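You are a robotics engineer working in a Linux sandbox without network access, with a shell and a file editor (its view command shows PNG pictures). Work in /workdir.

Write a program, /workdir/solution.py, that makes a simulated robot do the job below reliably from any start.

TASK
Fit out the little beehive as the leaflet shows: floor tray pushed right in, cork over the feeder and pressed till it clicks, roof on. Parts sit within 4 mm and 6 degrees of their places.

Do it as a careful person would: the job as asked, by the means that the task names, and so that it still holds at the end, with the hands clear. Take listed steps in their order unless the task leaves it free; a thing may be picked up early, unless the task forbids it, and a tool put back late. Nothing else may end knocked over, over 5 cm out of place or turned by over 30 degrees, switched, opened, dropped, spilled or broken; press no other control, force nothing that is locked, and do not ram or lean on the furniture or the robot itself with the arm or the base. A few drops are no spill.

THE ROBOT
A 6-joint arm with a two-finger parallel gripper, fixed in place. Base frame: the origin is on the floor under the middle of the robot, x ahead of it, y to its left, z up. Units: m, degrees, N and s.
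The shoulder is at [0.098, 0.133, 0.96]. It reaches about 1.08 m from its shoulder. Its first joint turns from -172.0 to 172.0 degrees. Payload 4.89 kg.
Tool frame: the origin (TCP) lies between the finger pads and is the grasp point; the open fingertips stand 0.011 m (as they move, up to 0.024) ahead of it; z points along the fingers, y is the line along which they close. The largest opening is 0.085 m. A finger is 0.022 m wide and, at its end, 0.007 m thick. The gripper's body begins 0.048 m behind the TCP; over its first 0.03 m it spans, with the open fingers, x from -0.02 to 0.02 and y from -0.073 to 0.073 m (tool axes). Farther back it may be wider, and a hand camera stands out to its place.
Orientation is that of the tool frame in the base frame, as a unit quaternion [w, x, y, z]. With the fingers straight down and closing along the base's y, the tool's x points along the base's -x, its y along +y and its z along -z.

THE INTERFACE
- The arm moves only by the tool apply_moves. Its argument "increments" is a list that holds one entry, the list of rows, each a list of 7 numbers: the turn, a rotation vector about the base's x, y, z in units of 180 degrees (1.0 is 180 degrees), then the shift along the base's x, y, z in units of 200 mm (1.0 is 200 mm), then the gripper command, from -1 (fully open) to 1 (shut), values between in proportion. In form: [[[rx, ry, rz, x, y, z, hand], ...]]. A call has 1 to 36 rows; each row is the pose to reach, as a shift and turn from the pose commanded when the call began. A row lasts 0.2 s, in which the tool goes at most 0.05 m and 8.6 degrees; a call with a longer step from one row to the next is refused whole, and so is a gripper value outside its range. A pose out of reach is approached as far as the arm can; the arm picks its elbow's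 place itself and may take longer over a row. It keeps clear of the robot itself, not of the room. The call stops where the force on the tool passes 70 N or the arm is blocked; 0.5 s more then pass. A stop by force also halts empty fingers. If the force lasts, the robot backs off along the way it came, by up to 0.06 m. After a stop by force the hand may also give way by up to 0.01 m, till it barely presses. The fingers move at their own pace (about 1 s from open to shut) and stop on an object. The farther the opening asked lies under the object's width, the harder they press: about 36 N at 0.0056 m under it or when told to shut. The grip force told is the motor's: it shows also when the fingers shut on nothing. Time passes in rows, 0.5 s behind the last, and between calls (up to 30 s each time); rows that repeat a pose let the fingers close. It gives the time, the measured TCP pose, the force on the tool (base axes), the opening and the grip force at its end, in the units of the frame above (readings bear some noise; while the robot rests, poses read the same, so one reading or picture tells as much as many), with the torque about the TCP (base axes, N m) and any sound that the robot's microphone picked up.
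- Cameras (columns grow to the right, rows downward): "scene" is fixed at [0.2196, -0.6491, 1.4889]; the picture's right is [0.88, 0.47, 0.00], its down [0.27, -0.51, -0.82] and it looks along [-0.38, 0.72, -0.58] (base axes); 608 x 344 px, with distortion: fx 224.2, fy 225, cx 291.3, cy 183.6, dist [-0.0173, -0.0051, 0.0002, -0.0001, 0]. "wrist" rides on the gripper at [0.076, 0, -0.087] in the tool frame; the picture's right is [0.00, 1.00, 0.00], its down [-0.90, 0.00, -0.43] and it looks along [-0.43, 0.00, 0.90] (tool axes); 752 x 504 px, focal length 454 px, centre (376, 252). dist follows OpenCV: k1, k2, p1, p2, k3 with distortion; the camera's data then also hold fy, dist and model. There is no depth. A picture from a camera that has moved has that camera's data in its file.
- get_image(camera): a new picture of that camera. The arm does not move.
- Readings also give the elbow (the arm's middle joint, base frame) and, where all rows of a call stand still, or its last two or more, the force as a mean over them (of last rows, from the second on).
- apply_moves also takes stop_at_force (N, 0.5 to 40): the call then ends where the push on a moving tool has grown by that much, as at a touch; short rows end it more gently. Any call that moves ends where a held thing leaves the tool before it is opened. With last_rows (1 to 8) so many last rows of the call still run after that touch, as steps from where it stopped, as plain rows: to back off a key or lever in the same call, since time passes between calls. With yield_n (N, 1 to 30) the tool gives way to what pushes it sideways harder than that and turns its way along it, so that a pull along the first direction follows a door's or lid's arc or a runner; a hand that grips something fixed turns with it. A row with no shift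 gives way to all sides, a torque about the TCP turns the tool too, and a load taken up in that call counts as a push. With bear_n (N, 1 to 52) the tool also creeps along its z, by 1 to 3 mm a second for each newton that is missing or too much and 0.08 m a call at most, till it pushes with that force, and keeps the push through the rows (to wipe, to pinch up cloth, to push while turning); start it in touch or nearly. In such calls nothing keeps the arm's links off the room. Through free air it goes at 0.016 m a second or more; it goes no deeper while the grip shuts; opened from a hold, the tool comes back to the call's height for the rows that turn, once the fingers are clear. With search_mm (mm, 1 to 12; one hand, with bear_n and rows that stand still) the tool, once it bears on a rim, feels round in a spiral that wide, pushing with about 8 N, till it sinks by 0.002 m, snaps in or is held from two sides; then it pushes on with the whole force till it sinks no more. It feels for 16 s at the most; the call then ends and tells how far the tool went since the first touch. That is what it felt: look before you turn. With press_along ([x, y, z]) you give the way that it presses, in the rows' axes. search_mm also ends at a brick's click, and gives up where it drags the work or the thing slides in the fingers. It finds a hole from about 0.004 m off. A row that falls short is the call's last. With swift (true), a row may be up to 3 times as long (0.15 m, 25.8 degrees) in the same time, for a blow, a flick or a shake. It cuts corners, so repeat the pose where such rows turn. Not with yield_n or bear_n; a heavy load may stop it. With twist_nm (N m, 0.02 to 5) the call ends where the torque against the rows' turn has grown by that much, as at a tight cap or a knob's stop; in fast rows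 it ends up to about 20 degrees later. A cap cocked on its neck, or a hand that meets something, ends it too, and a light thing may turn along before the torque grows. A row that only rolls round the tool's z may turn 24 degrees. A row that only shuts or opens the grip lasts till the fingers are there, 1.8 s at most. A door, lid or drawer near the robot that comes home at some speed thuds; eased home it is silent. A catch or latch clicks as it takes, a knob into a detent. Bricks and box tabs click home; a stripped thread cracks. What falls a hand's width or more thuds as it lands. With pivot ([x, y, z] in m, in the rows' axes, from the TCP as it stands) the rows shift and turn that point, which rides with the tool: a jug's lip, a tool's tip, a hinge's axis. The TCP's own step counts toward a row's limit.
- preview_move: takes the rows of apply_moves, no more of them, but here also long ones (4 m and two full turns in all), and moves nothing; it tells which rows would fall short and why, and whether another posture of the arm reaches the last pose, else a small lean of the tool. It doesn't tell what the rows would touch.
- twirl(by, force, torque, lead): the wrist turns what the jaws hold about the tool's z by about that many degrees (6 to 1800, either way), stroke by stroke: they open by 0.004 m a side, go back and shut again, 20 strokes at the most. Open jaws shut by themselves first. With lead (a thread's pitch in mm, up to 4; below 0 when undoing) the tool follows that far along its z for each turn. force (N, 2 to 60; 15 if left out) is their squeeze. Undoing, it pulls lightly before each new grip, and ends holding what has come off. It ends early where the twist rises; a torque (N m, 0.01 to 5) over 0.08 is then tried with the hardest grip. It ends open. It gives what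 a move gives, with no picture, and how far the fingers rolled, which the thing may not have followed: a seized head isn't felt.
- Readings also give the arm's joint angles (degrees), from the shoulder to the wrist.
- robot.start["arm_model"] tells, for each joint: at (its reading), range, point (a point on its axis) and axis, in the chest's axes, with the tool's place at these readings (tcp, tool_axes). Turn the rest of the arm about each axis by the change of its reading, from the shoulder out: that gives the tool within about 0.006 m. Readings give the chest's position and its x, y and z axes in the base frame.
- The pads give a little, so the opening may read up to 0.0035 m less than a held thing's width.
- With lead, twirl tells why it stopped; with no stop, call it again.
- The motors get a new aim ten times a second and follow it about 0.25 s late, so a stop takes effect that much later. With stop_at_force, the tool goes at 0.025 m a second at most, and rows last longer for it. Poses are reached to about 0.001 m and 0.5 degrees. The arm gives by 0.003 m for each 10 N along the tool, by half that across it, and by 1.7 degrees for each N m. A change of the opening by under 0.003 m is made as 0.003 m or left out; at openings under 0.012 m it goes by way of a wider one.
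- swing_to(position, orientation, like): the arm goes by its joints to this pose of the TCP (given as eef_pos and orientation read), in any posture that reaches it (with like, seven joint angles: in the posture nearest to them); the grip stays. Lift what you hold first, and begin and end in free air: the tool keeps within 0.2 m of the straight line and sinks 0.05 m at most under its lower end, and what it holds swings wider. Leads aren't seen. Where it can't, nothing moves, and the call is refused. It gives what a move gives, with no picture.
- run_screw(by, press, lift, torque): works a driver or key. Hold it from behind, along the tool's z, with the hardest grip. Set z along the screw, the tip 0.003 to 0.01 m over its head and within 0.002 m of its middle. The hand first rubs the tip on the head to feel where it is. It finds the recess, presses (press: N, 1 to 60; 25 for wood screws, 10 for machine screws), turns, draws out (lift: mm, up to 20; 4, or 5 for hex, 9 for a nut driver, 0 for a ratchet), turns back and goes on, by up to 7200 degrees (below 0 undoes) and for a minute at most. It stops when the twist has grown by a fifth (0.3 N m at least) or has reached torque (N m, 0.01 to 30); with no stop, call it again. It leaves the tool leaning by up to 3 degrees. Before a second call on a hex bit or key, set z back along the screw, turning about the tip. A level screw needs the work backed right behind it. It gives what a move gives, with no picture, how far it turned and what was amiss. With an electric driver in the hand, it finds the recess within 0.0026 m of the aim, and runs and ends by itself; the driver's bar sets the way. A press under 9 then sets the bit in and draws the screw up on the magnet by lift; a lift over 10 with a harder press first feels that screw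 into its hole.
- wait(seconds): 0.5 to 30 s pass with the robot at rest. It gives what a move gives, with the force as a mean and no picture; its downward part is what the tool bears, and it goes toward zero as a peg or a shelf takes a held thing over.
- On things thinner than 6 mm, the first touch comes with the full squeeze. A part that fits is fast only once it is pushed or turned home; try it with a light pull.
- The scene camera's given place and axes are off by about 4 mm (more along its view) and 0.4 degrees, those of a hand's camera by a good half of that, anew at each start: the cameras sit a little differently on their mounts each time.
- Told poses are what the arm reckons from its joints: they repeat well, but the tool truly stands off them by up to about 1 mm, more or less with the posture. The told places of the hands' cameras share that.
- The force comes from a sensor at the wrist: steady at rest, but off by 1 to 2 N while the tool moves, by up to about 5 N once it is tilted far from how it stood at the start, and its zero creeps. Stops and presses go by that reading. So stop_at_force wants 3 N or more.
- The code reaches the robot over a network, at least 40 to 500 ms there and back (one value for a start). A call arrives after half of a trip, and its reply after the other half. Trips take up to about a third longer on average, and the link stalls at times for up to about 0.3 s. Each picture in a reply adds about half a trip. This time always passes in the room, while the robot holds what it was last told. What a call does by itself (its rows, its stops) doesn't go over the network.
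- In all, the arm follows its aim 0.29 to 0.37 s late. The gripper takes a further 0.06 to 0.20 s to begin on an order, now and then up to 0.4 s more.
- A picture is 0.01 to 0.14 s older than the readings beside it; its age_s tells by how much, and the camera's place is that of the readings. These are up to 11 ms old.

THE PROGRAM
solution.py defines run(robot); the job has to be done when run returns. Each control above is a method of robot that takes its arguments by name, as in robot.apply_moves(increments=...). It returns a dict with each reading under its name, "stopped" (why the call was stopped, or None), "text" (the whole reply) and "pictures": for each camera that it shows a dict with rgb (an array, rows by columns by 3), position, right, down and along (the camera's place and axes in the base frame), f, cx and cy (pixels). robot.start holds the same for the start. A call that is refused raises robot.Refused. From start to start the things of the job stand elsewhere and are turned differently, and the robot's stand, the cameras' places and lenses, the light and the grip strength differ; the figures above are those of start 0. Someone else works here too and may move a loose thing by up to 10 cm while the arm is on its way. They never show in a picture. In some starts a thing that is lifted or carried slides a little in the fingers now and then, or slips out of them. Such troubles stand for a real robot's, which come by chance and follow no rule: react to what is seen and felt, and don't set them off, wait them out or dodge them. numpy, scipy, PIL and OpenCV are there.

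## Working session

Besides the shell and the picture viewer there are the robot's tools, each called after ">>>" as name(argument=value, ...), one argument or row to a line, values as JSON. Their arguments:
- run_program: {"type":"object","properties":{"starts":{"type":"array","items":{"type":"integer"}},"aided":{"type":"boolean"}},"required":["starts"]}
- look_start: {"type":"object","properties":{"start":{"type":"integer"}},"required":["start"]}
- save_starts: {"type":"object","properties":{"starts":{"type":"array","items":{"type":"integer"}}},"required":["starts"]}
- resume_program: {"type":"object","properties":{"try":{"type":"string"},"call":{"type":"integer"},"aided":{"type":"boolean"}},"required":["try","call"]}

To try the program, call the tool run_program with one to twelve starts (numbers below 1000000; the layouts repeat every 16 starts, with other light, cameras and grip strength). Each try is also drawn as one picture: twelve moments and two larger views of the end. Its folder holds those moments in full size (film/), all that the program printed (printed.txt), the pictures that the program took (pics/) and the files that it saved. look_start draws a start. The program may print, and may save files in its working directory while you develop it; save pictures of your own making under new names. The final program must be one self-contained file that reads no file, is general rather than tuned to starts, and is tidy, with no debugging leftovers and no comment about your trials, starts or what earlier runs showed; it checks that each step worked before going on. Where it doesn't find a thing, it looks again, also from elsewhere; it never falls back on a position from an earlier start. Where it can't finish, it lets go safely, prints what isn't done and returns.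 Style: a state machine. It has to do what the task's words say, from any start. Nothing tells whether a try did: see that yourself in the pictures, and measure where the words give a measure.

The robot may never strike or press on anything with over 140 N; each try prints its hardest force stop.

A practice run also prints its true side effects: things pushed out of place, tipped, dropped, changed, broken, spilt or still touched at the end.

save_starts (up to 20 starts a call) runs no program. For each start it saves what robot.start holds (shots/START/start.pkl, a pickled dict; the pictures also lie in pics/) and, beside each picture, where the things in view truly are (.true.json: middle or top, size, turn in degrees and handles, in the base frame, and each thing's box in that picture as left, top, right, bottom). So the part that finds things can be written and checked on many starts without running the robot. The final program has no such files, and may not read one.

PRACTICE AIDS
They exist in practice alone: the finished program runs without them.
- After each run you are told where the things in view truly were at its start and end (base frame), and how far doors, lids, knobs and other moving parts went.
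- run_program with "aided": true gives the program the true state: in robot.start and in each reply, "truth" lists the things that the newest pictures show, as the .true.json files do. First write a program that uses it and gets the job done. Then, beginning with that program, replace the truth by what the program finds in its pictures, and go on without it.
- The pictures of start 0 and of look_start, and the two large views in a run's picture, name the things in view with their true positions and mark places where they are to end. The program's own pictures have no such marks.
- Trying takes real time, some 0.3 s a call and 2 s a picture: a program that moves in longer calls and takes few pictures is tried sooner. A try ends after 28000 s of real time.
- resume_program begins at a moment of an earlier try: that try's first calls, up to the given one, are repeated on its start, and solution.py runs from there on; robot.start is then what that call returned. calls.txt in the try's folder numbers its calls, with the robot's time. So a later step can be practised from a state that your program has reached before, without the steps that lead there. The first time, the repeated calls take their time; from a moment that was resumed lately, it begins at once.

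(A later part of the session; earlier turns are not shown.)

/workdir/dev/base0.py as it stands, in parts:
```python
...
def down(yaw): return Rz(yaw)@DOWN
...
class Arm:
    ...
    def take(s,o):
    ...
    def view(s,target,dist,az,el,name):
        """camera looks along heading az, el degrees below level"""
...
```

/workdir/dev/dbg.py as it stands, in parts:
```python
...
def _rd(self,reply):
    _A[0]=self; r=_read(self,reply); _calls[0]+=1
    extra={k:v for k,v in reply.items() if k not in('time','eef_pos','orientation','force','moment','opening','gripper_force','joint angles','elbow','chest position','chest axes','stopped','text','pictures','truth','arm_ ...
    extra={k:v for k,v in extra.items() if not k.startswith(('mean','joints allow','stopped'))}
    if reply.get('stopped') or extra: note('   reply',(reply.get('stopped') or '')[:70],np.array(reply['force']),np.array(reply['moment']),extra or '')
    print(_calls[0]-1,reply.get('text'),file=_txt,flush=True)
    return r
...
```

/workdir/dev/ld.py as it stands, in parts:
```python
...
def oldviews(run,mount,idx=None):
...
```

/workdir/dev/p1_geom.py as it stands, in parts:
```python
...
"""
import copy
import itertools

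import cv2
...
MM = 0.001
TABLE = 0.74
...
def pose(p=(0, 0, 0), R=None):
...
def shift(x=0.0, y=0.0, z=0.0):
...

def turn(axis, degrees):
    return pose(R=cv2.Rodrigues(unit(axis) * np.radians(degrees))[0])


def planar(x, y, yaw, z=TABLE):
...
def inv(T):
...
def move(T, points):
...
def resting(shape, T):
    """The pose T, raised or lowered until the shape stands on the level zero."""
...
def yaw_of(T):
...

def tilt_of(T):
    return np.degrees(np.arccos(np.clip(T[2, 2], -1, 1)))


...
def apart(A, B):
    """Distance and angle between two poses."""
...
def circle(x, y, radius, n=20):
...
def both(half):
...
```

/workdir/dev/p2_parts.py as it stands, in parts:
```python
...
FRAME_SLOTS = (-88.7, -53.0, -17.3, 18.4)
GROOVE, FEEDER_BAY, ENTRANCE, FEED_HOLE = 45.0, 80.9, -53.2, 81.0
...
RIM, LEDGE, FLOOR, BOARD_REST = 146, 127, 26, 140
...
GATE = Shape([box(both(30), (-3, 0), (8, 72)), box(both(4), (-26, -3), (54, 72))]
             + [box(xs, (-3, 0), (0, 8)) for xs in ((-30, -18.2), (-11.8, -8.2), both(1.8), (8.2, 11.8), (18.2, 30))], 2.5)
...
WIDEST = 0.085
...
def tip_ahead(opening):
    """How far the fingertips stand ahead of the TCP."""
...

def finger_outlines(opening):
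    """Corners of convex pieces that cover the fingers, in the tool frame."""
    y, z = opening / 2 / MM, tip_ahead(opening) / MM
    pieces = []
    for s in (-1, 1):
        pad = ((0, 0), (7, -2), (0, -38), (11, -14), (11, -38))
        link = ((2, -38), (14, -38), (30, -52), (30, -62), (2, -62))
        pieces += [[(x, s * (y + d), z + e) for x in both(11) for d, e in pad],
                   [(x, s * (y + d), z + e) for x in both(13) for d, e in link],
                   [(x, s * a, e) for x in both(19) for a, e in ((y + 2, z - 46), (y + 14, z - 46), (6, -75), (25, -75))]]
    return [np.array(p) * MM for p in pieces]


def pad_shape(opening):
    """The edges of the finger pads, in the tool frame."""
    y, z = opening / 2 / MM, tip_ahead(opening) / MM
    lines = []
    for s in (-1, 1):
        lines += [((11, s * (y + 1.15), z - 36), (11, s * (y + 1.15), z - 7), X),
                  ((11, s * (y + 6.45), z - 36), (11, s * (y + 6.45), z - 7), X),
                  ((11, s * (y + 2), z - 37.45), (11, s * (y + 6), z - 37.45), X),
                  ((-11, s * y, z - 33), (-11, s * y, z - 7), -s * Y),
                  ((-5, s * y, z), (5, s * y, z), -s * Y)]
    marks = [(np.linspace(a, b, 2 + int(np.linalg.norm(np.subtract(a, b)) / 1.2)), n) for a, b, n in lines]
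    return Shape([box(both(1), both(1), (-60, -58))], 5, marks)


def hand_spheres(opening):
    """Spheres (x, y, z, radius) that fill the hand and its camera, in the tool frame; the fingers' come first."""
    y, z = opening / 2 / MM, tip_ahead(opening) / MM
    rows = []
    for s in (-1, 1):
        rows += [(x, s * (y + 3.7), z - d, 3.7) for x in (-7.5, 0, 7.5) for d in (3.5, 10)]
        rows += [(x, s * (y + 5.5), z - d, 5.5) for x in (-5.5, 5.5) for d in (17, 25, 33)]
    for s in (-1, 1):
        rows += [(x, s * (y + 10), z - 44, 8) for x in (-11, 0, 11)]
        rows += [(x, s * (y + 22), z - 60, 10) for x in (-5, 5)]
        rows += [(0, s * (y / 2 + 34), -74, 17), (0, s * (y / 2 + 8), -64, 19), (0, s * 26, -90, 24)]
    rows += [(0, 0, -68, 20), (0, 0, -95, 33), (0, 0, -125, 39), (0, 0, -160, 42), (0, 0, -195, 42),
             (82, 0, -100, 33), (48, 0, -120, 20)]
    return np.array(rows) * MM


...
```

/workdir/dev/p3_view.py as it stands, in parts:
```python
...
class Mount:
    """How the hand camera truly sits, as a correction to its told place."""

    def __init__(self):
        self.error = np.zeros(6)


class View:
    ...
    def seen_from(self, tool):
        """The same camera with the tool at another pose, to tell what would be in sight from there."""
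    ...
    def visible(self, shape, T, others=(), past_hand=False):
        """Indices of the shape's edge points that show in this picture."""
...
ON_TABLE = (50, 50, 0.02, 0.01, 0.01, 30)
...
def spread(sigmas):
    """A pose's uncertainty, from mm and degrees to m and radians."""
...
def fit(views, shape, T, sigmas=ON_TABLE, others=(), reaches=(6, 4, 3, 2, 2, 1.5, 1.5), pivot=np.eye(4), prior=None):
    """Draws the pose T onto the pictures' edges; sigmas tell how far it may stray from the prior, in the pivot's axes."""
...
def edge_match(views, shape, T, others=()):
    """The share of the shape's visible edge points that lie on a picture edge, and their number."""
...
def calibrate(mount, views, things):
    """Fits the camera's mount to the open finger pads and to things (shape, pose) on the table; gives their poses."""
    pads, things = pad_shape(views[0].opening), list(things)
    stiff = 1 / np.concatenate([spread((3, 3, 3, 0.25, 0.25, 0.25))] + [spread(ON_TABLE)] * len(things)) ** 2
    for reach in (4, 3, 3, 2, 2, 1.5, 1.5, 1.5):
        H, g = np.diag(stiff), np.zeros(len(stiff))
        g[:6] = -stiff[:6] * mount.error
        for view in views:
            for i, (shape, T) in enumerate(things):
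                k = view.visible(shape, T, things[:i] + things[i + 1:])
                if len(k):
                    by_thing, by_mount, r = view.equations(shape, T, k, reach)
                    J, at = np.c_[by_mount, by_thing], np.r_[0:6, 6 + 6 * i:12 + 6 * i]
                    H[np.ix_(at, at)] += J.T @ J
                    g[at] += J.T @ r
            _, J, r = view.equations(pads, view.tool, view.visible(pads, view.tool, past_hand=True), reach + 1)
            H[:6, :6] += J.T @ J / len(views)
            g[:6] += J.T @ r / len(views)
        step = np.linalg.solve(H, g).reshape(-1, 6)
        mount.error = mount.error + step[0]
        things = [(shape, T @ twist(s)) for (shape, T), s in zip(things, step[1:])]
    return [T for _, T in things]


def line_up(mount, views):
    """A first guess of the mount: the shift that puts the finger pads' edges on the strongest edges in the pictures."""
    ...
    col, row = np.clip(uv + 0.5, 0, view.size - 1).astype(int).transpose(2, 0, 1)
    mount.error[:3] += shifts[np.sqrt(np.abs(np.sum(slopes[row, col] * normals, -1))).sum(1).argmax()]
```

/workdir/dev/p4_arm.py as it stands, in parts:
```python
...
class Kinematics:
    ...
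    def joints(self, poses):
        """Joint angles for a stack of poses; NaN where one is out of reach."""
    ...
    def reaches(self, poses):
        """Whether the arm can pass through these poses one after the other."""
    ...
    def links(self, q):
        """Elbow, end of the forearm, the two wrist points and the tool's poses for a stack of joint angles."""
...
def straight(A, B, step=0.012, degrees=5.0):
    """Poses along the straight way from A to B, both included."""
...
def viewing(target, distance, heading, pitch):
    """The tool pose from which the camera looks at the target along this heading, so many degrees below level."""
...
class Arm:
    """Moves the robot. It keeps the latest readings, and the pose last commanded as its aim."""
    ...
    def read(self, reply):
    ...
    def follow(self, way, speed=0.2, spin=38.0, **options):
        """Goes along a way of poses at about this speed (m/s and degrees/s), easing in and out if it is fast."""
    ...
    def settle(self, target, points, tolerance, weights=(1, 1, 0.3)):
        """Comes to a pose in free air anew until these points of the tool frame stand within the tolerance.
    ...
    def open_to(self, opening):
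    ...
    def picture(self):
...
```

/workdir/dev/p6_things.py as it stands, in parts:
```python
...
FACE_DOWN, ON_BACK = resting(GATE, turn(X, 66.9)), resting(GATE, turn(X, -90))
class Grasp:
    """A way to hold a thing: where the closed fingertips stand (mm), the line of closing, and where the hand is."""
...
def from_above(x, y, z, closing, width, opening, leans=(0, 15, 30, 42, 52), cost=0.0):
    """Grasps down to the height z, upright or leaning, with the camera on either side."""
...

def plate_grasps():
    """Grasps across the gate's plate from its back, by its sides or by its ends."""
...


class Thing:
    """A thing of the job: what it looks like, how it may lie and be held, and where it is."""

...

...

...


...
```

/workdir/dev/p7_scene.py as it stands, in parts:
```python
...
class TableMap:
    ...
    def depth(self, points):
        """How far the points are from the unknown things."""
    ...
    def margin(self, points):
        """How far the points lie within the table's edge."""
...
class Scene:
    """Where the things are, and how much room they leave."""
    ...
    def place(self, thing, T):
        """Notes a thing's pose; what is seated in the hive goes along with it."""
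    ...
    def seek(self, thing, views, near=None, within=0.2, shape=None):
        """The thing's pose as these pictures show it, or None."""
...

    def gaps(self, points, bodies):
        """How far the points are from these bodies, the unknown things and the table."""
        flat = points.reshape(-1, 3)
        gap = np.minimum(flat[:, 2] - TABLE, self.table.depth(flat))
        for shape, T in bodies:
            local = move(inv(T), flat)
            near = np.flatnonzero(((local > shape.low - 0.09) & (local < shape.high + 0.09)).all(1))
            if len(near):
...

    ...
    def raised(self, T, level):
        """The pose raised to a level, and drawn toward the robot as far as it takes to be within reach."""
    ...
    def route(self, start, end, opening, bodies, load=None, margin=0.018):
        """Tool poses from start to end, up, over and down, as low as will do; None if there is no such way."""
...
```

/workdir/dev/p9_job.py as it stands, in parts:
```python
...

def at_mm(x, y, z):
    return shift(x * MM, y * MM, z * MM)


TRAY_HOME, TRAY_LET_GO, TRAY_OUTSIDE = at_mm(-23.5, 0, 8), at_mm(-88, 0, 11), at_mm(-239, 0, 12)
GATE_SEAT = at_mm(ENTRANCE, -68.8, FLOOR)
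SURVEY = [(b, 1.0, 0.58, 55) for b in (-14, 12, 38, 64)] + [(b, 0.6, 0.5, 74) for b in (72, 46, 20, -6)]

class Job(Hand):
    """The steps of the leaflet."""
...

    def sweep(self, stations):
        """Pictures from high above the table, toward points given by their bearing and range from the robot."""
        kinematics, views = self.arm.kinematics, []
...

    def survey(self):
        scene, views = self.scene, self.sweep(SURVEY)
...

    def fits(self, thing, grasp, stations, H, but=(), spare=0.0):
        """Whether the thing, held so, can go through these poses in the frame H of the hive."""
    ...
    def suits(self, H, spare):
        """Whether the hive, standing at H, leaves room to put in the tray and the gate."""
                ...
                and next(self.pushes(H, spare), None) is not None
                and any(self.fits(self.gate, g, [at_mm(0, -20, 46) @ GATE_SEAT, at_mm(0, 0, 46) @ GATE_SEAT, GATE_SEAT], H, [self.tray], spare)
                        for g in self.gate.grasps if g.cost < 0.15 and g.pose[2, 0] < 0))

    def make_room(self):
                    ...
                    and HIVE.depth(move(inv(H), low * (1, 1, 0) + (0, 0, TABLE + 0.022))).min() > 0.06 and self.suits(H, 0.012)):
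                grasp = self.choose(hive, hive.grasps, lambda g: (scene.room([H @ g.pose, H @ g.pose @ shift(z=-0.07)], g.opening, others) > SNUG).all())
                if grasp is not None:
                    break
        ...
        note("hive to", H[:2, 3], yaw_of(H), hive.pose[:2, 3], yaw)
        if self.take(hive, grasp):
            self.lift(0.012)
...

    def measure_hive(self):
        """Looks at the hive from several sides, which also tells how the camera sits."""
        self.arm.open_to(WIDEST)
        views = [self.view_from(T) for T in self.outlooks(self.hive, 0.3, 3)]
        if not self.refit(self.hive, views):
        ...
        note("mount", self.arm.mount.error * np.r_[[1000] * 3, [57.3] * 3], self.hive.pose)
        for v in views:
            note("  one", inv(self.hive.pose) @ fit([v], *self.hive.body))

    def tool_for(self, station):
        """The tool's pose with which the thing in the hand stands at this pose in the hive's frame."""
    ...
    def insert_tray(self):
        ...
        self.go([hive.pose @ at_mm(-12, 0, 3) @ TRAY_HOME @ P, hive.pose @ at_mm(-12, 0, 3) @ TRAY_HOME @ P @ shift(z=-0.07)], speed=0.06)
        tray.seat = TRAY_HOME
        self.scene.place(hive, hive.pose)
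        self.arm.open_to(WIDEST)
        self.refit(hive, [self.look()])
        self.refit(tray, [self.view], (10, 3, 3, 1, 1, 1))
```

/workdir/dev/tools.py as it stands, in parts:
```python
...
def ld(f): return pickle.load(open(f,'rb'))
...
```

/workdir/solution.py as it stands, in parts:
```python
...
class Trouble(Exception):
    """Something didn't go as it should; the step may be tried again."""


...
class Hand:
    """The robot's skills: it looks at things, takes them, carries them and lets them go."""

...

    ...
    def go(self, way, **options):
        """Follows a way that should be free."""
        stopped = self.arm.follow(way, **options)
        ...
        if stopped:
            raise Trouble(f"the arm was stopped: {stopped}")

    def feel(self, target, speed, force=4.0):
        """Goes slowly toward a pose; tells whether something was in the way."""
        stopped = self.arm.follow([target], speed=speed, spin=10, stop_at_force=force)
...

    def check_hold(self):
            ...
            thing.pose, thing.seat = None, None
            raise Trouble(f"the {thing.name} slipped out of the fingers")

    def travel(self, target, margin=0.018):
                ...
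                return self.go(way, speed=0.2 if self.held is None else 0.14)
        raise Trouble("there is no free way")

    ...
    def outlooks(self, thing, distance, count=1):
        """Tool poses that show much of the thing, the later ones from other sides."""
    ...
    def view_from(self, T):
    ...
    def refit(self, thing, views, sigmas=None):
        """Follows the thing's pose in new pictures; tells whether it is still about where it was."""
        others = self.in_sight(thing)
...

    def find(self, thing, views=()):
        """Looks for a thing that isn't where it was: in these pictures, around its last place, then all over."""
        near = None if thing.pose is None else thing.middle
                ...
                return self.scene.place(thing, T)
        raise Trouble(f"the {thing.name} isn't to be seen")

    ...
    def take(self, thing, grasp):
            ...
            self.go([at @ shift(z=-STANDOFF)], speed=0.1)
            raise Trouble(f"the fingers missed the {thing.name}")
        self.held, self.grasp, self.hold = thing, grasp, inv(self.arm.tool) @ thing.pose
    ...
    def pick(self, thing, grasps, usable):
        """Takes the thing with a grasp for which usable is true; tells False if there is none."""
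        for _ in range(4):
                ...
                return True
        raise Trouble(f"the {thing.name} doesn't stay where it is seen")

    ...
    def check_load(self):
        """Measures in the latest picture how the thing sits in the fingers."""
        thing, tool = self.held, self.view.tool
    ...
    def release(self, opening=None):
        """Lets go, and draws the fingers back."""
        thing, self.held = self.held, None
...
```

```bash
cd /workdir
python3 - <<'EOF'
s=open('dev/p2_parts.py').read()
a=s.index('def finger_outlines'); b=s.index('def pad_shape')
s=s[:a]+'''def outer_link(opening):
    """The two ends (y, z in mm) of a finger's outer link."""
    y = opening / 2 / MM
    return np.array([(y + 25.7, tip_ahead(opening) / MM - 51), (55.3 + 0.16 * y, -63.5 - 0.56 * y)])


def finger_outlines(opening):
    """Corners of convex pieces that cover the fingers, in the tool frame."""
    y, z = opening / 2 / MM, tip_ahead(opening) / MM
    pad = [(y + d, z + e) for d, e in ((0, 0), (7, -2), (0, -38), (11, -14), (11, -38))]
    link = [(y + d, z + e) for d, e in ((2, -38), (14, -38), (30, -50), (30, -62), (2, -62))]
    inner = [(y + 2, z - 46), (y + 14, z - 46), (6, -75), (25, -75)]
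    outer = np.vstack([circle(*end, 6.5, 8) for end in outer_link(opening)])
    return [np.array([(x, s * a, e) for x in both(half) for a, e in outline]) * MM
            for s in (-1, 1) for half, outline in ((11, pad), (13, link), (19, inner), (12, outer))]


'''+s[b:]
s=s.replace('''        rows += [(x, s * (y + 22), z - 60, 10) for x in (-5, 5)]
        rows += [(0, s * (y / 2 + 34), -74, 17), (0, s * (y / 2 + 8), -64, 19), (0, s * 26, -90, 24)]
''','''        rows += [(x, s * a, e, 8) for x in (-5, 5) for a, e in np.linspace(*outer_link(opening), 4)]
        rows += [(0, s * (y / 2 + 8), -64, 19), (0, s * 26, -90, 24)]
''')
open('dev/p2_parts.py','w').write(s)

s=open('dev/p3_view.py').read()
s=s.replace('''    """How the hand camera truly sits, as a correction to its told place."""

    def __init__(self):
        self.error = np.zeros(6)
''','''    """How the hand camera truly sits, as a correction to its told place, and how firmly that is known."""

    def __init__(self):
        self.error = np.zeros(6)
        self.firmness = np.diag(1 / spread((3, 3, 3, 0.25, 0.25, 0.25)) ** 2)
''')
s=s.replace('''    stiff = 1 / np.concatenate([spread((3, 3, 3, 0.25, 0.25, 0.25))] + [spread(ON_TABLE)] * len(things)) ** 2
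    for reach in (4, 3, 3, 2, 2, 1.5, 1.5, 1.5):
        H, g = np.diag(stiff), np.zeros(len(stiff))
        g[:6] = -stiff[:6] * mount.error
''','''    stiff, prior = np.tile(1 / spread(ON_TABLE) ** 2, 1 + len(things)), mount.error
    for reach in (4, 3, 3, 2, 2, 1.5, 1.5, 1.5):
        H, g = np.diag(stiff), np.zeros(len(stiff))
        H[:6, :6], g[:6] = mount.firmness, mount.firmness @ (prior - mount.error)
''')
s=s.replace("    pads, things = pad_shape(views[0].opening), list(things)\n","    pads, things = pad_shape(views[0].opening), [(shape, levelled(T)) for shape, T in things]\n")
s=s.replace("    return [T for _, T in things]\n","    mount.firmness = np.linalg.inv(np.linalg.inv(H)[:6, :6])\n    return [T for _, T in things]\n")
s=s.replace("    mount.error[:3] += shifts[","    mount.error = mount.error + np.r_[shifts[").replace(".sum(1).argmax()]\n",".sum(1).argmax()], 0, 0, 0]\n")
open('dev/p3_view.py','w').write(s)

s=open('dev/p1_geom.py').read()
s=s.replace('''def tilt_of(T):''','''def levelled(T):
    """The nearest pose that stands flat on the table."""
    return planar(T[0, 3], T[1, 3], yaw_of(T))


def tilt_of(T):''')
s=s.replace('''def turn(axis''','''def at_mm(x, y, z):
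    return shift(x * MM, y * MM, z * MM)


def turn(axis''')
open('dev/p1_geom.py','w').write(s)

s=open('dev/p6_things.py').read()
a=s.index('def plate_grasps'); b=s.index('class Thing')
s=s[:a]+'''def side_grasps():
    """Grasps on the gate's two sides, from its back."""
    bodies = [Y * np.cos(a) + Z * np.sin(a) for a in np.radians(np.arange(-60, 81, 8))]
    return [Grasp((0, -1.5, z) - 9 * body, s * X, body, 60, opening, 0.02 * (58 - z) + (80 - opening) / 20)
            for body in bodies for s in (1, -1) for z in (58, 46) for opening in (80, 70)]


def end_grasps():
    """Grasps on the gate's two ends: square to its plate, or level when it lies face down."""
    bodies = [Y * np.cos(a) + X * np.sin(a) for a in np.radians(np.arange(-70, 71, 10))]
    square = [Grasp((x, -1.5, 36) - 8 * body, s * Z, body, 72, 85, 1 + abs(x) / 40)
              for body in bodies for s in (1, -1) for x in (-16, -8, 0, 8, 16)]
    level = from_above(0, move(FACE_DOWN, GATE.corners)[:, 1].min() / MM + 38.2, 1.3, Y, 76.5, 85, (0, 15, 25, 35, 45), 1.5)
    for grasp in level:
        grasp.pose = inv(FACE_DOWN) @ grasp.pose
    return square + level


'''+s[b:]
open('dev/p6_things.py','w').write(s)
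EOF
cat > dev/p8_skills.py <<'EOF'


# ---------------------------------------------------------------- looking, taking and setting down

class Trouble(Exception):
    """Something didn't go as it should; the step may be tried again."""


STANDOFF = 0.09
SNUG = np.array([0.5, 5, 2]) * MM
IN_HAND = (5, 0.6, 5, 1.0, 6, 1.0)
SURVEY = [(b, 1.0, 0.58, 55) for b in (-14, 12, 38, 64)] + [(b, 0.6, 0.5, 74) for b in (72, 46, 20, -6)]


class Hand:
    """The robot's skills: it looks at things, takes them, carries them and lets them go."""

    def __init__(self, robot):
        self.arm = Arm(robot)
        self.scene = Scene(self.arm.kinematics)
        self.view = None
        self.held = self.hold = self.grasp = None

    @property
    def load(self):
        return None if self.held is None else (self.held.shape, self.hold)

    def in_sight(self, tool, *but):
        """The bodies that may hide others, with the one in the hand at this pose of the tool."""
        carried = [] if self.held in (None, *but) else [(self.held.shape, tool @ self.hold)]
        return self.scene.bodies(self.held, *but) + carried

    # moving

    def go(self, way, **options):
        """Follows a way that should be free."""
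        stopped = self.arm.follow(way, **options)
        self.check_hold()
        if stopped:
            raise Trouble(f"the arm was stopped: {stopped}")

    def feel(self, target, speed, force=4.0):
        """Goes slowly toward a pose; tells whether something was in the way."""
        stopped = self.arm.follow([target], speed=speed, spin=10, stop_at_force=force)
        self.check_hold()
        return bool(stopped)

    def check_hold(self):
        if self.held is not None and self.arm.opening < max(0.6 * self.grasp.width - MM, 0.8 * MM):
            thing, self.held = self.held, None
            thing.pose, thing.seat = None, None
            raise Trouble(f"the {thing.name} slipped out of the fingers")

    def travel(self, target, margin=0.018):
        for room in (margin, margin / 2):
            way = self.scene.route(self.arm.aim, target, self.arm.opening, self.scene.bodies(self.held), self.load, room)
            if way is not None:
                return self.go(way, speed=0.2 if self.held is None else 0.14)
        raise Trouble("there is no free way")

    def lift(self, height):
        self.go([shift(z=height) @ self.arm.aim], speed=0.05)

    # looking

    def look(self):
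        self.view = self.arm.picture()
        return self.view

    def sweep(self, stations):
        """Pictures from high above the table, toward points given by their bearing and range from the robot."""
        kinematics, views = self.arm.kinematics, []
        self.arm.open_to(WIDEST)
        for bearing, reach, distance, pitch in stations:
            target = viewing(move(planar(*kinematics.shoulder[:2], bearing), (reach, 0, 0)), distance, bearing, pitch)
            if self.scene.table is None:
                self.go(kinematics.links(np.linspace(*kinematics.joints([self.arm.aim, target]), 30))[-1])
            else:
                self.travel(target)
            views.append(self.look())
        return views

    def views_of(self, thing, distance, count=1):
        """Pictures from where much of the thing shows, the later ones from other sides."""
        bodies, options, views = self.scene.bodies(self.held), [], []
        now = self.arm.kinematics.joints(self.arm.aim)[0]
        for heading, pitch, extra in itertools.product(range(0, 360, 30), (85, 65, 50, 38), (0, 0.08)):
            T = viewing(thing.middle, distance + extra, heading, pitch)
            if self.scene.room([T], self.arm.opening, bodies, self.load).min() > 0.025:
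                shown = len(self.view.seen_from(T).visible(*thing.body, self.in_sight(T, thing)))
                effort = np.abs(self.arm.kinematics.joints(T)[0] - now).max() / 700 + 2 * extra + abs(pitch - 65) / 150
                options.append((shown * (1 - effort), T))
        while options and len(views) < count:
            T = max(options, key=lambda o: o[0])[1]
            options = [o for o in options if apart(o[1], T)[1] > 70]
            self.travel(T)
            views.append(self.look())
        return views

    def refit(self, thing, views, sigmas=None):
        """Follows the thing's pose in new pictures; tells whether it is still about where it was."""
        others = self.in_sight(self.arm.tool, thing)
        standing = abs(thing.pose[2, 3] - TABLE) < 2.5 * MM and tilt_of(thing.pose) < 2
        sigmas = sigmas or ((8, 8, 0.3, 0.03, 0.03, 5) if standing else (8, 8, 2, 4, 4, 4))
        T = fit(views, thing.shape, levelled(thing.pose) if standing else thing.pose, sigmas, others, (9, 6, 4, 3, 2, 2, 1.5, 1.5))
        match, count = edge_match(views, thing.shape, T, others)
        note("refit", thing, T, match, count)
        if match < 0.45 or count < 20:
            return False
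        self.scene.place(thing, T)
        return True

    def find(self, thing, views=()):
        """Looks for a thing that isn't where it was: in these pictures, around its last place, then all over."""
        looks = [lambda: views, lambda: self.views_of(thing, 0.4, 2)] if thing.pose is not None else []
        near = None if thing.pose is None else thing.middle
        for i, look in enumerate(looks + [lambda: self.sweep(SURVEY)]):
            seen = look()
            T = self.scene.seek(thing, seen, near if i < len(looks) else None) if seen else None
            note("find", thing, i, T)
            if T is not None:
                return self.scene.place(thing, T)
        raise Trouble(f"the {thing.name} isn't to be seen")

    def check_load(self):
        """Measures in the latest picture how the thing sits in the fingers."""
        thing, tool = self.held, self.view.tool
        sigmas, pivot = np.array(IN_HAND), inv(self.hold) @ shift(z=0.015)
        T = fit([self.view], thing.shape, tool @ self.hold, sigmas, (), (12, 8, 6, 4, 3, 2, 2, 1.5), pivot)
        match, count = edge_match([self.view], thing.shape, T)
        note("hold", thing, T, match, count, inv(pivot) @ inv(self.hold) @ inv(tool) @ T @ pivot)
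        self.hold = inv(tool) @ T

    # taking and setting down

    def allows(self, T, grasp, bodies):
        """The room that the open hand has on its way to this grasp of a thing at T; None if it has too little."""
        at = T @ grasp.pose
        if self.arm.kinematics.reaches([at @ shift(z=-STANDOFF), at, shift(z=0.04) @ at]):
            room = self.scene.room(straight(at @ shift(z=-STANDOFF), at), grasp.opening, bodies)
            if (room > SNUG).all() and self.scene.room([at], grasp.width + 2 * MM, bodies[:-1])[0] > 0:
                return room
        return None

    def choose(self, thing, T, grasps, usable):
        """The best grasp that the thing allows at the pose T, and for which usable is true."""
        bodies, now = self.scene.bodies(thing) + [(thing.shape, T)], self.arm.kinematics.joints(self.arm.aim)[0]
        options = []
        for grasp in grasps:
            room = self.allows(T, grasp, bodies)
            if room is not None:
                q = self.arm.kinematics.joints(T @ grasp.pose)[0]
                cramped = max(0.0, 1 - room[1] / 0.02) / 2 + max(0.0, 1 - q[2] / 30) / 2
                options.append((grasp.cost + cramped + np.abs(q - now).max() / 900, grasp))
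        return next((grasp for _, grasp in sorted(options, key=lambda o: o[0]) if usable(grasp)), None)

    def pick(self, thing, grasps, usable):
        """Takes the thing with a grasp for which usable is true; tells False if there is none."""
        for _ in range(4):
            if thing.pose is None:
                self.find(thing)
            grasp, before = self.choose(thing, thing.pose, grasps, usable), thing.pose
            if grasp is None:
                return False
            note("grasp", thing, grasp.pose, grasp.cost)
            self.arm.open_to(grasp.opening)
            self.travel(thing.pose @ grasp.pose @ shift(z=-STANDOFF))
            if not self.refit(thing, [self.look()]):
                self.find(thing, [self.view])
            elif np.all(np.less(apart(before, thing.pose), (6 * MM, 6))):
                self.close_on(thing, grasp)
                return True
        raise Trouble(f"the {thing.name} doesn't stay where it is seen")

    def close_on(self, thing, grasp):
        at = thing.pose @ grasp.pose
        self.go([at @ shift(z=-0.03)], speed=0.1)
        self.arm.settle(at @ shift(z=-0.03), [(0, 0, 0.03)], 0.7 * MM, (1, 1, 1))
        if not self.feel(at, 0.02, 6):
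            self.arm.open_to(0.0)
            note("grip", thing, self.arm.opening, self.arm.reply["gripper_force"], self.arm.force)
            if max(grasp.width - 4.5 * MM, 0.8 * MM) < self.arm.opening < grasp.width + 5 * MM:
                self.held, self.grasp, self.hold = thing, grasp, inv(self.arm.tool) @ thing.pose
                thing.seat = None
                return
            self.arm.open_to(grasp.opening)
        self.go([at @ shift(z=-STANDOFF)], speed=0.1)
        raise Trouble(f"the fingers missed the {thing.name}")

    def release(self, opening=None):
        """Lets go, and draws the fingers back."""
        thing, self.held = self.held, None
        self.scene.place(thing, self.arm.tool @ self.hold)
        self.arm.open_to(opening or self.grasp.opening)
        self.go([self.arm.aim @ shift(z=-0.03), self.scene.raised(self.arm.aim @ shift(z=-STANDOFF), 0)], speed=0.08)

    def can_leave(self, thing, grasp, T):
        """Whether the thing, held so, can be set down at the pose T."""
        at = T @ grasp.pose
        way = [shift(z=0.03) @ at, shift(z=MM) @ at, at @ shift(z=-0.04), at @ shift(z=-STANDOFF)]
        return bool((self.scene.room(way, grasp.opening, self.scene.bodies(thing)) > SNUG + (0, 6 * MM, 0)).all())

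    def set_down(self, T):
        """Brings what is held down on the table at the pose T."""
        self.travel(shift(z=0.012) @ T @ inv(self.hold), 0.009)
        self.feel(shift(z=-4 * MM) @ T @ inv(self.hold), 0.008)

    def free_spots(self, thing, radius):
        """Poses on the table with so much room round them, the roomiest and handiest first."""
        cells = self.scene.cells(0.04)
        points = np.c_[cells, np.full(len(cells), TABLE + 0.003)]
        room = np.minimum(self.scene.gaps(points, self.scene.bodies(thing), table=False), self.scene.table.margin(points) - 0.01)
        reach = np.linalg.norm(cells - self.arm.kinematics.shoulder[:2], axis=1)
        cost = np.abs(reach - 0.62) - 4 * np.minimum(room, radius + 0.05) + 0.1 * np.linalg.norm(points - thing.middle, axis=1)
        chosen = []
        for i in np.argsort(cost):
            if room[i] > radius and reach[i] < 0.85 and all(np.linalg.norm(cells[i] - c) > 0.07 for c in chosen):
                chosen.append(cells[i])
        return [planar(*cell, yaw) for cell in chosen[:8] for yaw in range(0, 360, 30)]
EOF
python3 - <<'EOF'
s=open('/workdir/dev/p7_scene.py').read()
s=s.replace('''    def gaps(self, points, bodies):''','''    def gaps(self, points, bodies, table=True):''').replace("gap = np.minimum(flat[:, 2] - TABLE, self.table.depth(flat))","gap = np.minimum(flat[:, 2] - TABLE if table else 1.0, self.table.depth(flat))")
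s=s.replace("(local > shape.low - 0.09) & (local < shape.high + 0.09)","(local > shape.low - 0.11) & (local < shape.high + 0.11)")
open('/workdir/dev/p7_scene.py','w').write(s)
s=open('/workdir/dev/p9_job.py').read()
s=s.replace('''def at_mm(x, y, z):
    return shift(x * MM, y * MM, z * MM)


''','')
a=s.index('SURVEY = '); b=s.index('\n',a); s=s[:a]+'GATE_WAY = [at_mm(0, -14, 48) @ GATE_SEAT, at_mm(0, 0, 45) @ GATE_SEAT, GATE_SEAT]'+s[b:]
s=s.replace("[at_mm(0, -20, 46) @ GATE_SEAT, at_mm(0, 0, 46) @ GATE_SEAT, GATE_SEAT], H,","GATE_WAY, H,")
a=s.index('    def sweep('); b=s.index('    def survey('); s=s[:a]+s[b:]
s=s.replace("grasp = self.choose(hive, hive.grasps, lambda g: (scene.room([H @ g.pose, H @ g.pose @ shift(z=-0.07)], g.opening, others) > SNUG).all())\n                if grasp is not None:","if self.choose(hive, hive.pose, hive.grasps, lambda g: self.can_leave(hive, g, H)):")
s=s.replace("if self.take(hive, grasp):","if self.pick(hive, hive.grasps, lambda g: self.can_leave(hive, g, H)):")
s=s.replace("[self.view_from(T) for T in self.outlooks(self.hive, 0.3, 3)]","self.views_of(self.hive, 0.3, 3)")
s=s.replace('''        for v in views:
            note("  one", inv(self.hive.pose) @ fit([v], *self.hive.body))
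''','')
s+='''        tray.seat = TRAY_HOME

    def turn_gate(self, usable):
        """Tips the gate onto its back, so that its lug can be taken; if need be, first lays it where that can be done."""
        gate, spots = self.gate, self.free_spots(self.gate, 0.06)
        lugs = [g for g in gate.grasps if usable(g)]
        middle = at_mm(0, -30, 0)
        landings = list(itertools.islice((S @ middle for S in spots if self.choose(gate, S @ middle @ ON_BACK, lugs, bool)), 30))

        @functools.cache
        def tipping(grasp):
            poses = (S @ resting(GATE, turn(X, -lean)) for lean in (32, 24, 17) for S in landings)
            return next((T for T in poses if self.can_leave(gate, grasp, T)), None)

        sides = side_grasps()
        if self.pick(gate, sides, lambda g: tipping(g) is not None):
            T = tipping(self.grasp)
            after = planar(T[0, 3], T[1, 3], yaw_of(T)) @ ON_BACK
        else:
            sides = [g for g in sides if g.cost == 0 and tipping(g) is not None]
            poses = (S @ inv(middle) @ FACE_DOWN for S in spots)
            stages = list(itertools.islice((T for T in poses if self.choose(gate, T, sides, bool)), 30))
            if not self.pick(gate, side_grasps() + end_grasps(), lambda g: any(self.can_leave(gate, g, shift(z=2 * MM) @ T) for T in stages)):
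                raise Trouble("the gate can't be taken")
            T = after = next(T for T in stages if self.can_leave(gate, self.grasp, shift(z=2 * MM) @ T))
        self.lift(0.035)
        self.look()
        self.check_load()
        self.set_down(T)
        self.release(WIDEST)
        gate.pose = after
        views = self.views_of(gate, 0.25)
        if not self.refit(gate, views):
            self.find(gate, views)

    def insert_gate(self):
        gate = self.gate

        def usable(grasp):
            return self.fits(gate, grasp, GATE_WAY, self.hive.pose)

        for _ in range(4):
            if self.pick(gate, gate.grasps, usable):
                break
            self.turn_gate(usable)
        self.lift(0.035)
        self.travel(self.tool_for(GATE_WAY[0]), 0.009)
        self.lower(gate, GATE_SEAT, GATE_WAY[0], (40,), [(-30, 0, 0), (30, 0, 0)], 0.35)
        self.release()
        self.confirm(gate, GATE_SEAT)

    def lower(self, thing, seat, above, catches, points, tolerance):
        """Lowers the thing in the hand to its seat, slowly at the heights (mm) where it could catch."""
        for attempt in range(5):
            self.look()
            self.check_load()
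            self.refit(self.hive, [self.view])
            heights = [max(catches) + 5.0]
            while heights[-1] > -3:
                heights.append(heights[-1] - (1.2 if any(-2 < heights[-1] - c < 6 for c in (*catches, 0)) else 4))
            way = [self.tool_for(at_mm(0, 0, h) @ seat) for h in heights]
            self.go(way[:1], speed=0.05)
            self.arm.settle(way[0], move(self.hold, np.array(points) * MM), tolerance * MM)
            self.arm.run(way[1:], stop_at_force=4)
            self.check_hold()
            off = inv(seat) @ inv(self.hive.pose) @ self.arm.tool @ self.hold
            note("lowered", thing, off, self.arm.force)
            if off[2, 3] < 2.5 * MM:
                return
            self.go([way[0], self.tool_for(above)], speed=0.05)
        raise Trouble(f"the {thing.name} doesn't go in")

    def confirm(self, thing, seat):
        thing.seat = seat
        self.scene.place(self.hive, self.hive.pose)
        self.refit(self.hive, [self.look()])
        self.refit(thing, [self.view], (3, 3, 3, 3, 3, 3))
        note("sits", thing, inv(seat) @ inv(self.hive.pose) @ thing.pose)

    def drop_in(self, thing, seat, rise, catches, points, tolerance):
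        hive = self.hive

        def seat_for(grasp):
            return next((seat @ T for T in thing.turns if self.fits(thing, grasp, [at_mm(0, 0, rise) @ seat @ T, seat @ T], hive.pose)), None)

        if not self.pick(thing, thing.grasps, lambda g: seat_for(g) is not None):
            raise Trouble(f"the {thing.name} can't be taken")
        seat = seat_for(self.grasp)
        self.lift(0.04)
        self.travel(self.tool_for(at_mm(0, 0, rise) @ seat))
        self.lower(thing, seat, at_mm(0, 0, rise) @ seat, catches, points, tolerance)
        self.release()
        self.confirm(thing, seat)
'''
open('/workdir/dev/p9_job.py','w').write(s)
s=open('/workdir/dev/p1_geom.py').read().replace("import copy\n","import copy\nimport functools\n"); open('/workdir/dev/p1_geom.py','w').write(s)
EOF
cat > dev/e3.py <<'EOF'

def run(robot):
    global _J
    J=_J=Job(robot); T=J.things
    J.survey(); note('mount',J.arm.mount.error*np.r_[[1000]*3,[57.3]*3])
    J.make_room()
    J.measure_hive()
    J.insert_tray()
    J.insert_gate()
    J.drop_in(T['excluder'],at_mm(GROOVE,0,FLOOR),130,(113.5,101,99),[(0,-55,0),(0,55,0)],0.3)
    J.drop_in(T['feeder'],at_mm(FEEDER_BAY,0,FLOOR),130,(113.5,101),[(0,-55,0),(0,55,0)],0.5)
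    for i in range(4):
        J.drop_in(T[f'frame {i+1}'],at_mm(FRAME_SLOTS[3-i],0,35),120,(19,12.5),[(0,-60,92),(0,60,92)],0.45)
    J.drop_in(T['crown board'],at_mm(0,0,BOARD_REST),20,(6,),[(-115,0,0),(115,0,0)],0.4)
    J.views_of(J.hive,0.3)
EOF
dev/build.sh dev/dbg.py dev/e3.py
cat > tmp/p1.py <<'EOF'
exec(open('/workdir/dev/ld.py').read())
import time
def note(*a): pass
class FakeRobot:
    start=ld('/workdir/shots/0/start.pkl')
def offline(r):
    J=Job(FakeRobot()); V=oldviews(r,J.arm.mount,range(8 if int(r[:3])>8 else 6)); J.sweep=lambda s:V; J.view=V[-1]; J.survey(); return J
if __name__=='__main__':
  for r in sys.argv[1:]:
    J=offline(r); g=J.gate; t0=time.time()
    side=[x for x in side_grasps() if J.allows(g.pose,x,J.scene.bodies(g)+[g.body]) is not None]
    ends=[x for x in end_grasps() if J.allows(g.pose,x,J.scene.bodies(g)+[g.body]) is not None]
    ang=lambda x:int(round(np.degrees(np.arctan2(-x.pose[2,2],-x.pose[1,2]))))
    print(r,'side',sorted({ang(x) for x in side}),'ends',sorted({round(float(x.cost),2) for x in ends}),len(ends),end=' ')
    for n in ('roof','cork','crown board','floor tray','feeder','excluder','frame 1','hive'):
        t=J.things[n]; c=J.choose(t,t.pose,t.grasps,bool); print(n[:5],None if c is None else round(float(c.cost),2),end=' ')
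    print('suits',J.suits(J.hive.pose,0.004),'%.0fs'%(time.time()-t0))
EOF
export OMP_NUM_THREADS=1 OPENBLAS_NUM_THREADS=1; (python3 tmp/p1.py 009_start0 011_start1 008_start2 008_start19 008_start5 > tmp/r1.txt 2>&1 & python3 tmp/p1.py 008_start22 008_start8 008_start25 008_start13 008_start31 > tmp/r2.txt 2>&1; wait); cat tmp/r1.txt tmp/r2.txt
```

```text
1506 solution.py
009_start0 side [] ends [] 0 roof 0.0 cork 0.0 crown 0.0 floor 0.0 feede 0.0 exclu 0.0 frame 0.0 hive 0.0 suits False 1s
011_start1 side [-12, -4, 4, 12, 20] ends [1.76, 1.94, 2.11, 2.29] 7 roof 0.26 cork 0.52 crown 0.0 floor 0.0 feede 0.0 exclu 0.0 frame 0.0 hive 0.0 suits False 1s
008_start2 side [-44, -36, -28, -20, -12, -4, 4, 12, 20, 28, 36, 44] ends [1.5, 1.76, 1.94] 8 roof 0.0 cork 0.26 crown 0.0 floor 0.0 feede 0.0 exclu 0.0 frame 0.0 hive 0.0 suits False 1s
008_start19 side [] ends [] 0 roof 0.52 cork 0.0 crown 0.0 floor 0.0 feede 0.0 exclu 0.0 frame 0.0 hive 0.0 suits False 1s
008_start5 side [] ends [1.0, 1.2, 1.4] 23 roof 0.26 cork 0.0 crown 0.0 floor 0.0 feede 0.0 exclu 0.0 frame 0.0 hive 0.0 suits False 1s
008_start22 side [] ends [1.0, 1.2, 2.11, 2.29] 26 roof 0.26 cork 0.0 crown 0.0 floor 0.0 feede 0.0 exclu 0.0 frame 0.0 hive 0.0 suits False 1s
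008_start8 side [] ends [1.0, 1.2, 1.4, 1.94, 2.11, 2.29] 37 roof 0.0 cork 0.0 crown 0.0 floor 0.0 feede 0.0 exclu 0.0 frame 0.0 hive 0.0 suits False 1s
008_start25 side [] ends [] 0 roof 0.0 cork 0.0 crown 0.0 floor 0.0 feede 0.0 exclu 0.0 frame 0.0 hive 0.0 suits False 1s
008_start13 side [36, 44, 52, 60, 68, 76] ends [1.76, 1.94, 2.11] 4 roof 0.0 cork 0.0 crown 0.0 floor 0.0 feede 0.0 exclu 0.0 frame 0.0 hive 0.0 suits False 2s
008_start31 side [] ends [] 0 roof 1.73 cork 0.26 crown 0.0 floor 0.0 feede 0.0 exclu 0.0 frame 0.0 hive 0.0 suits False 1s
```

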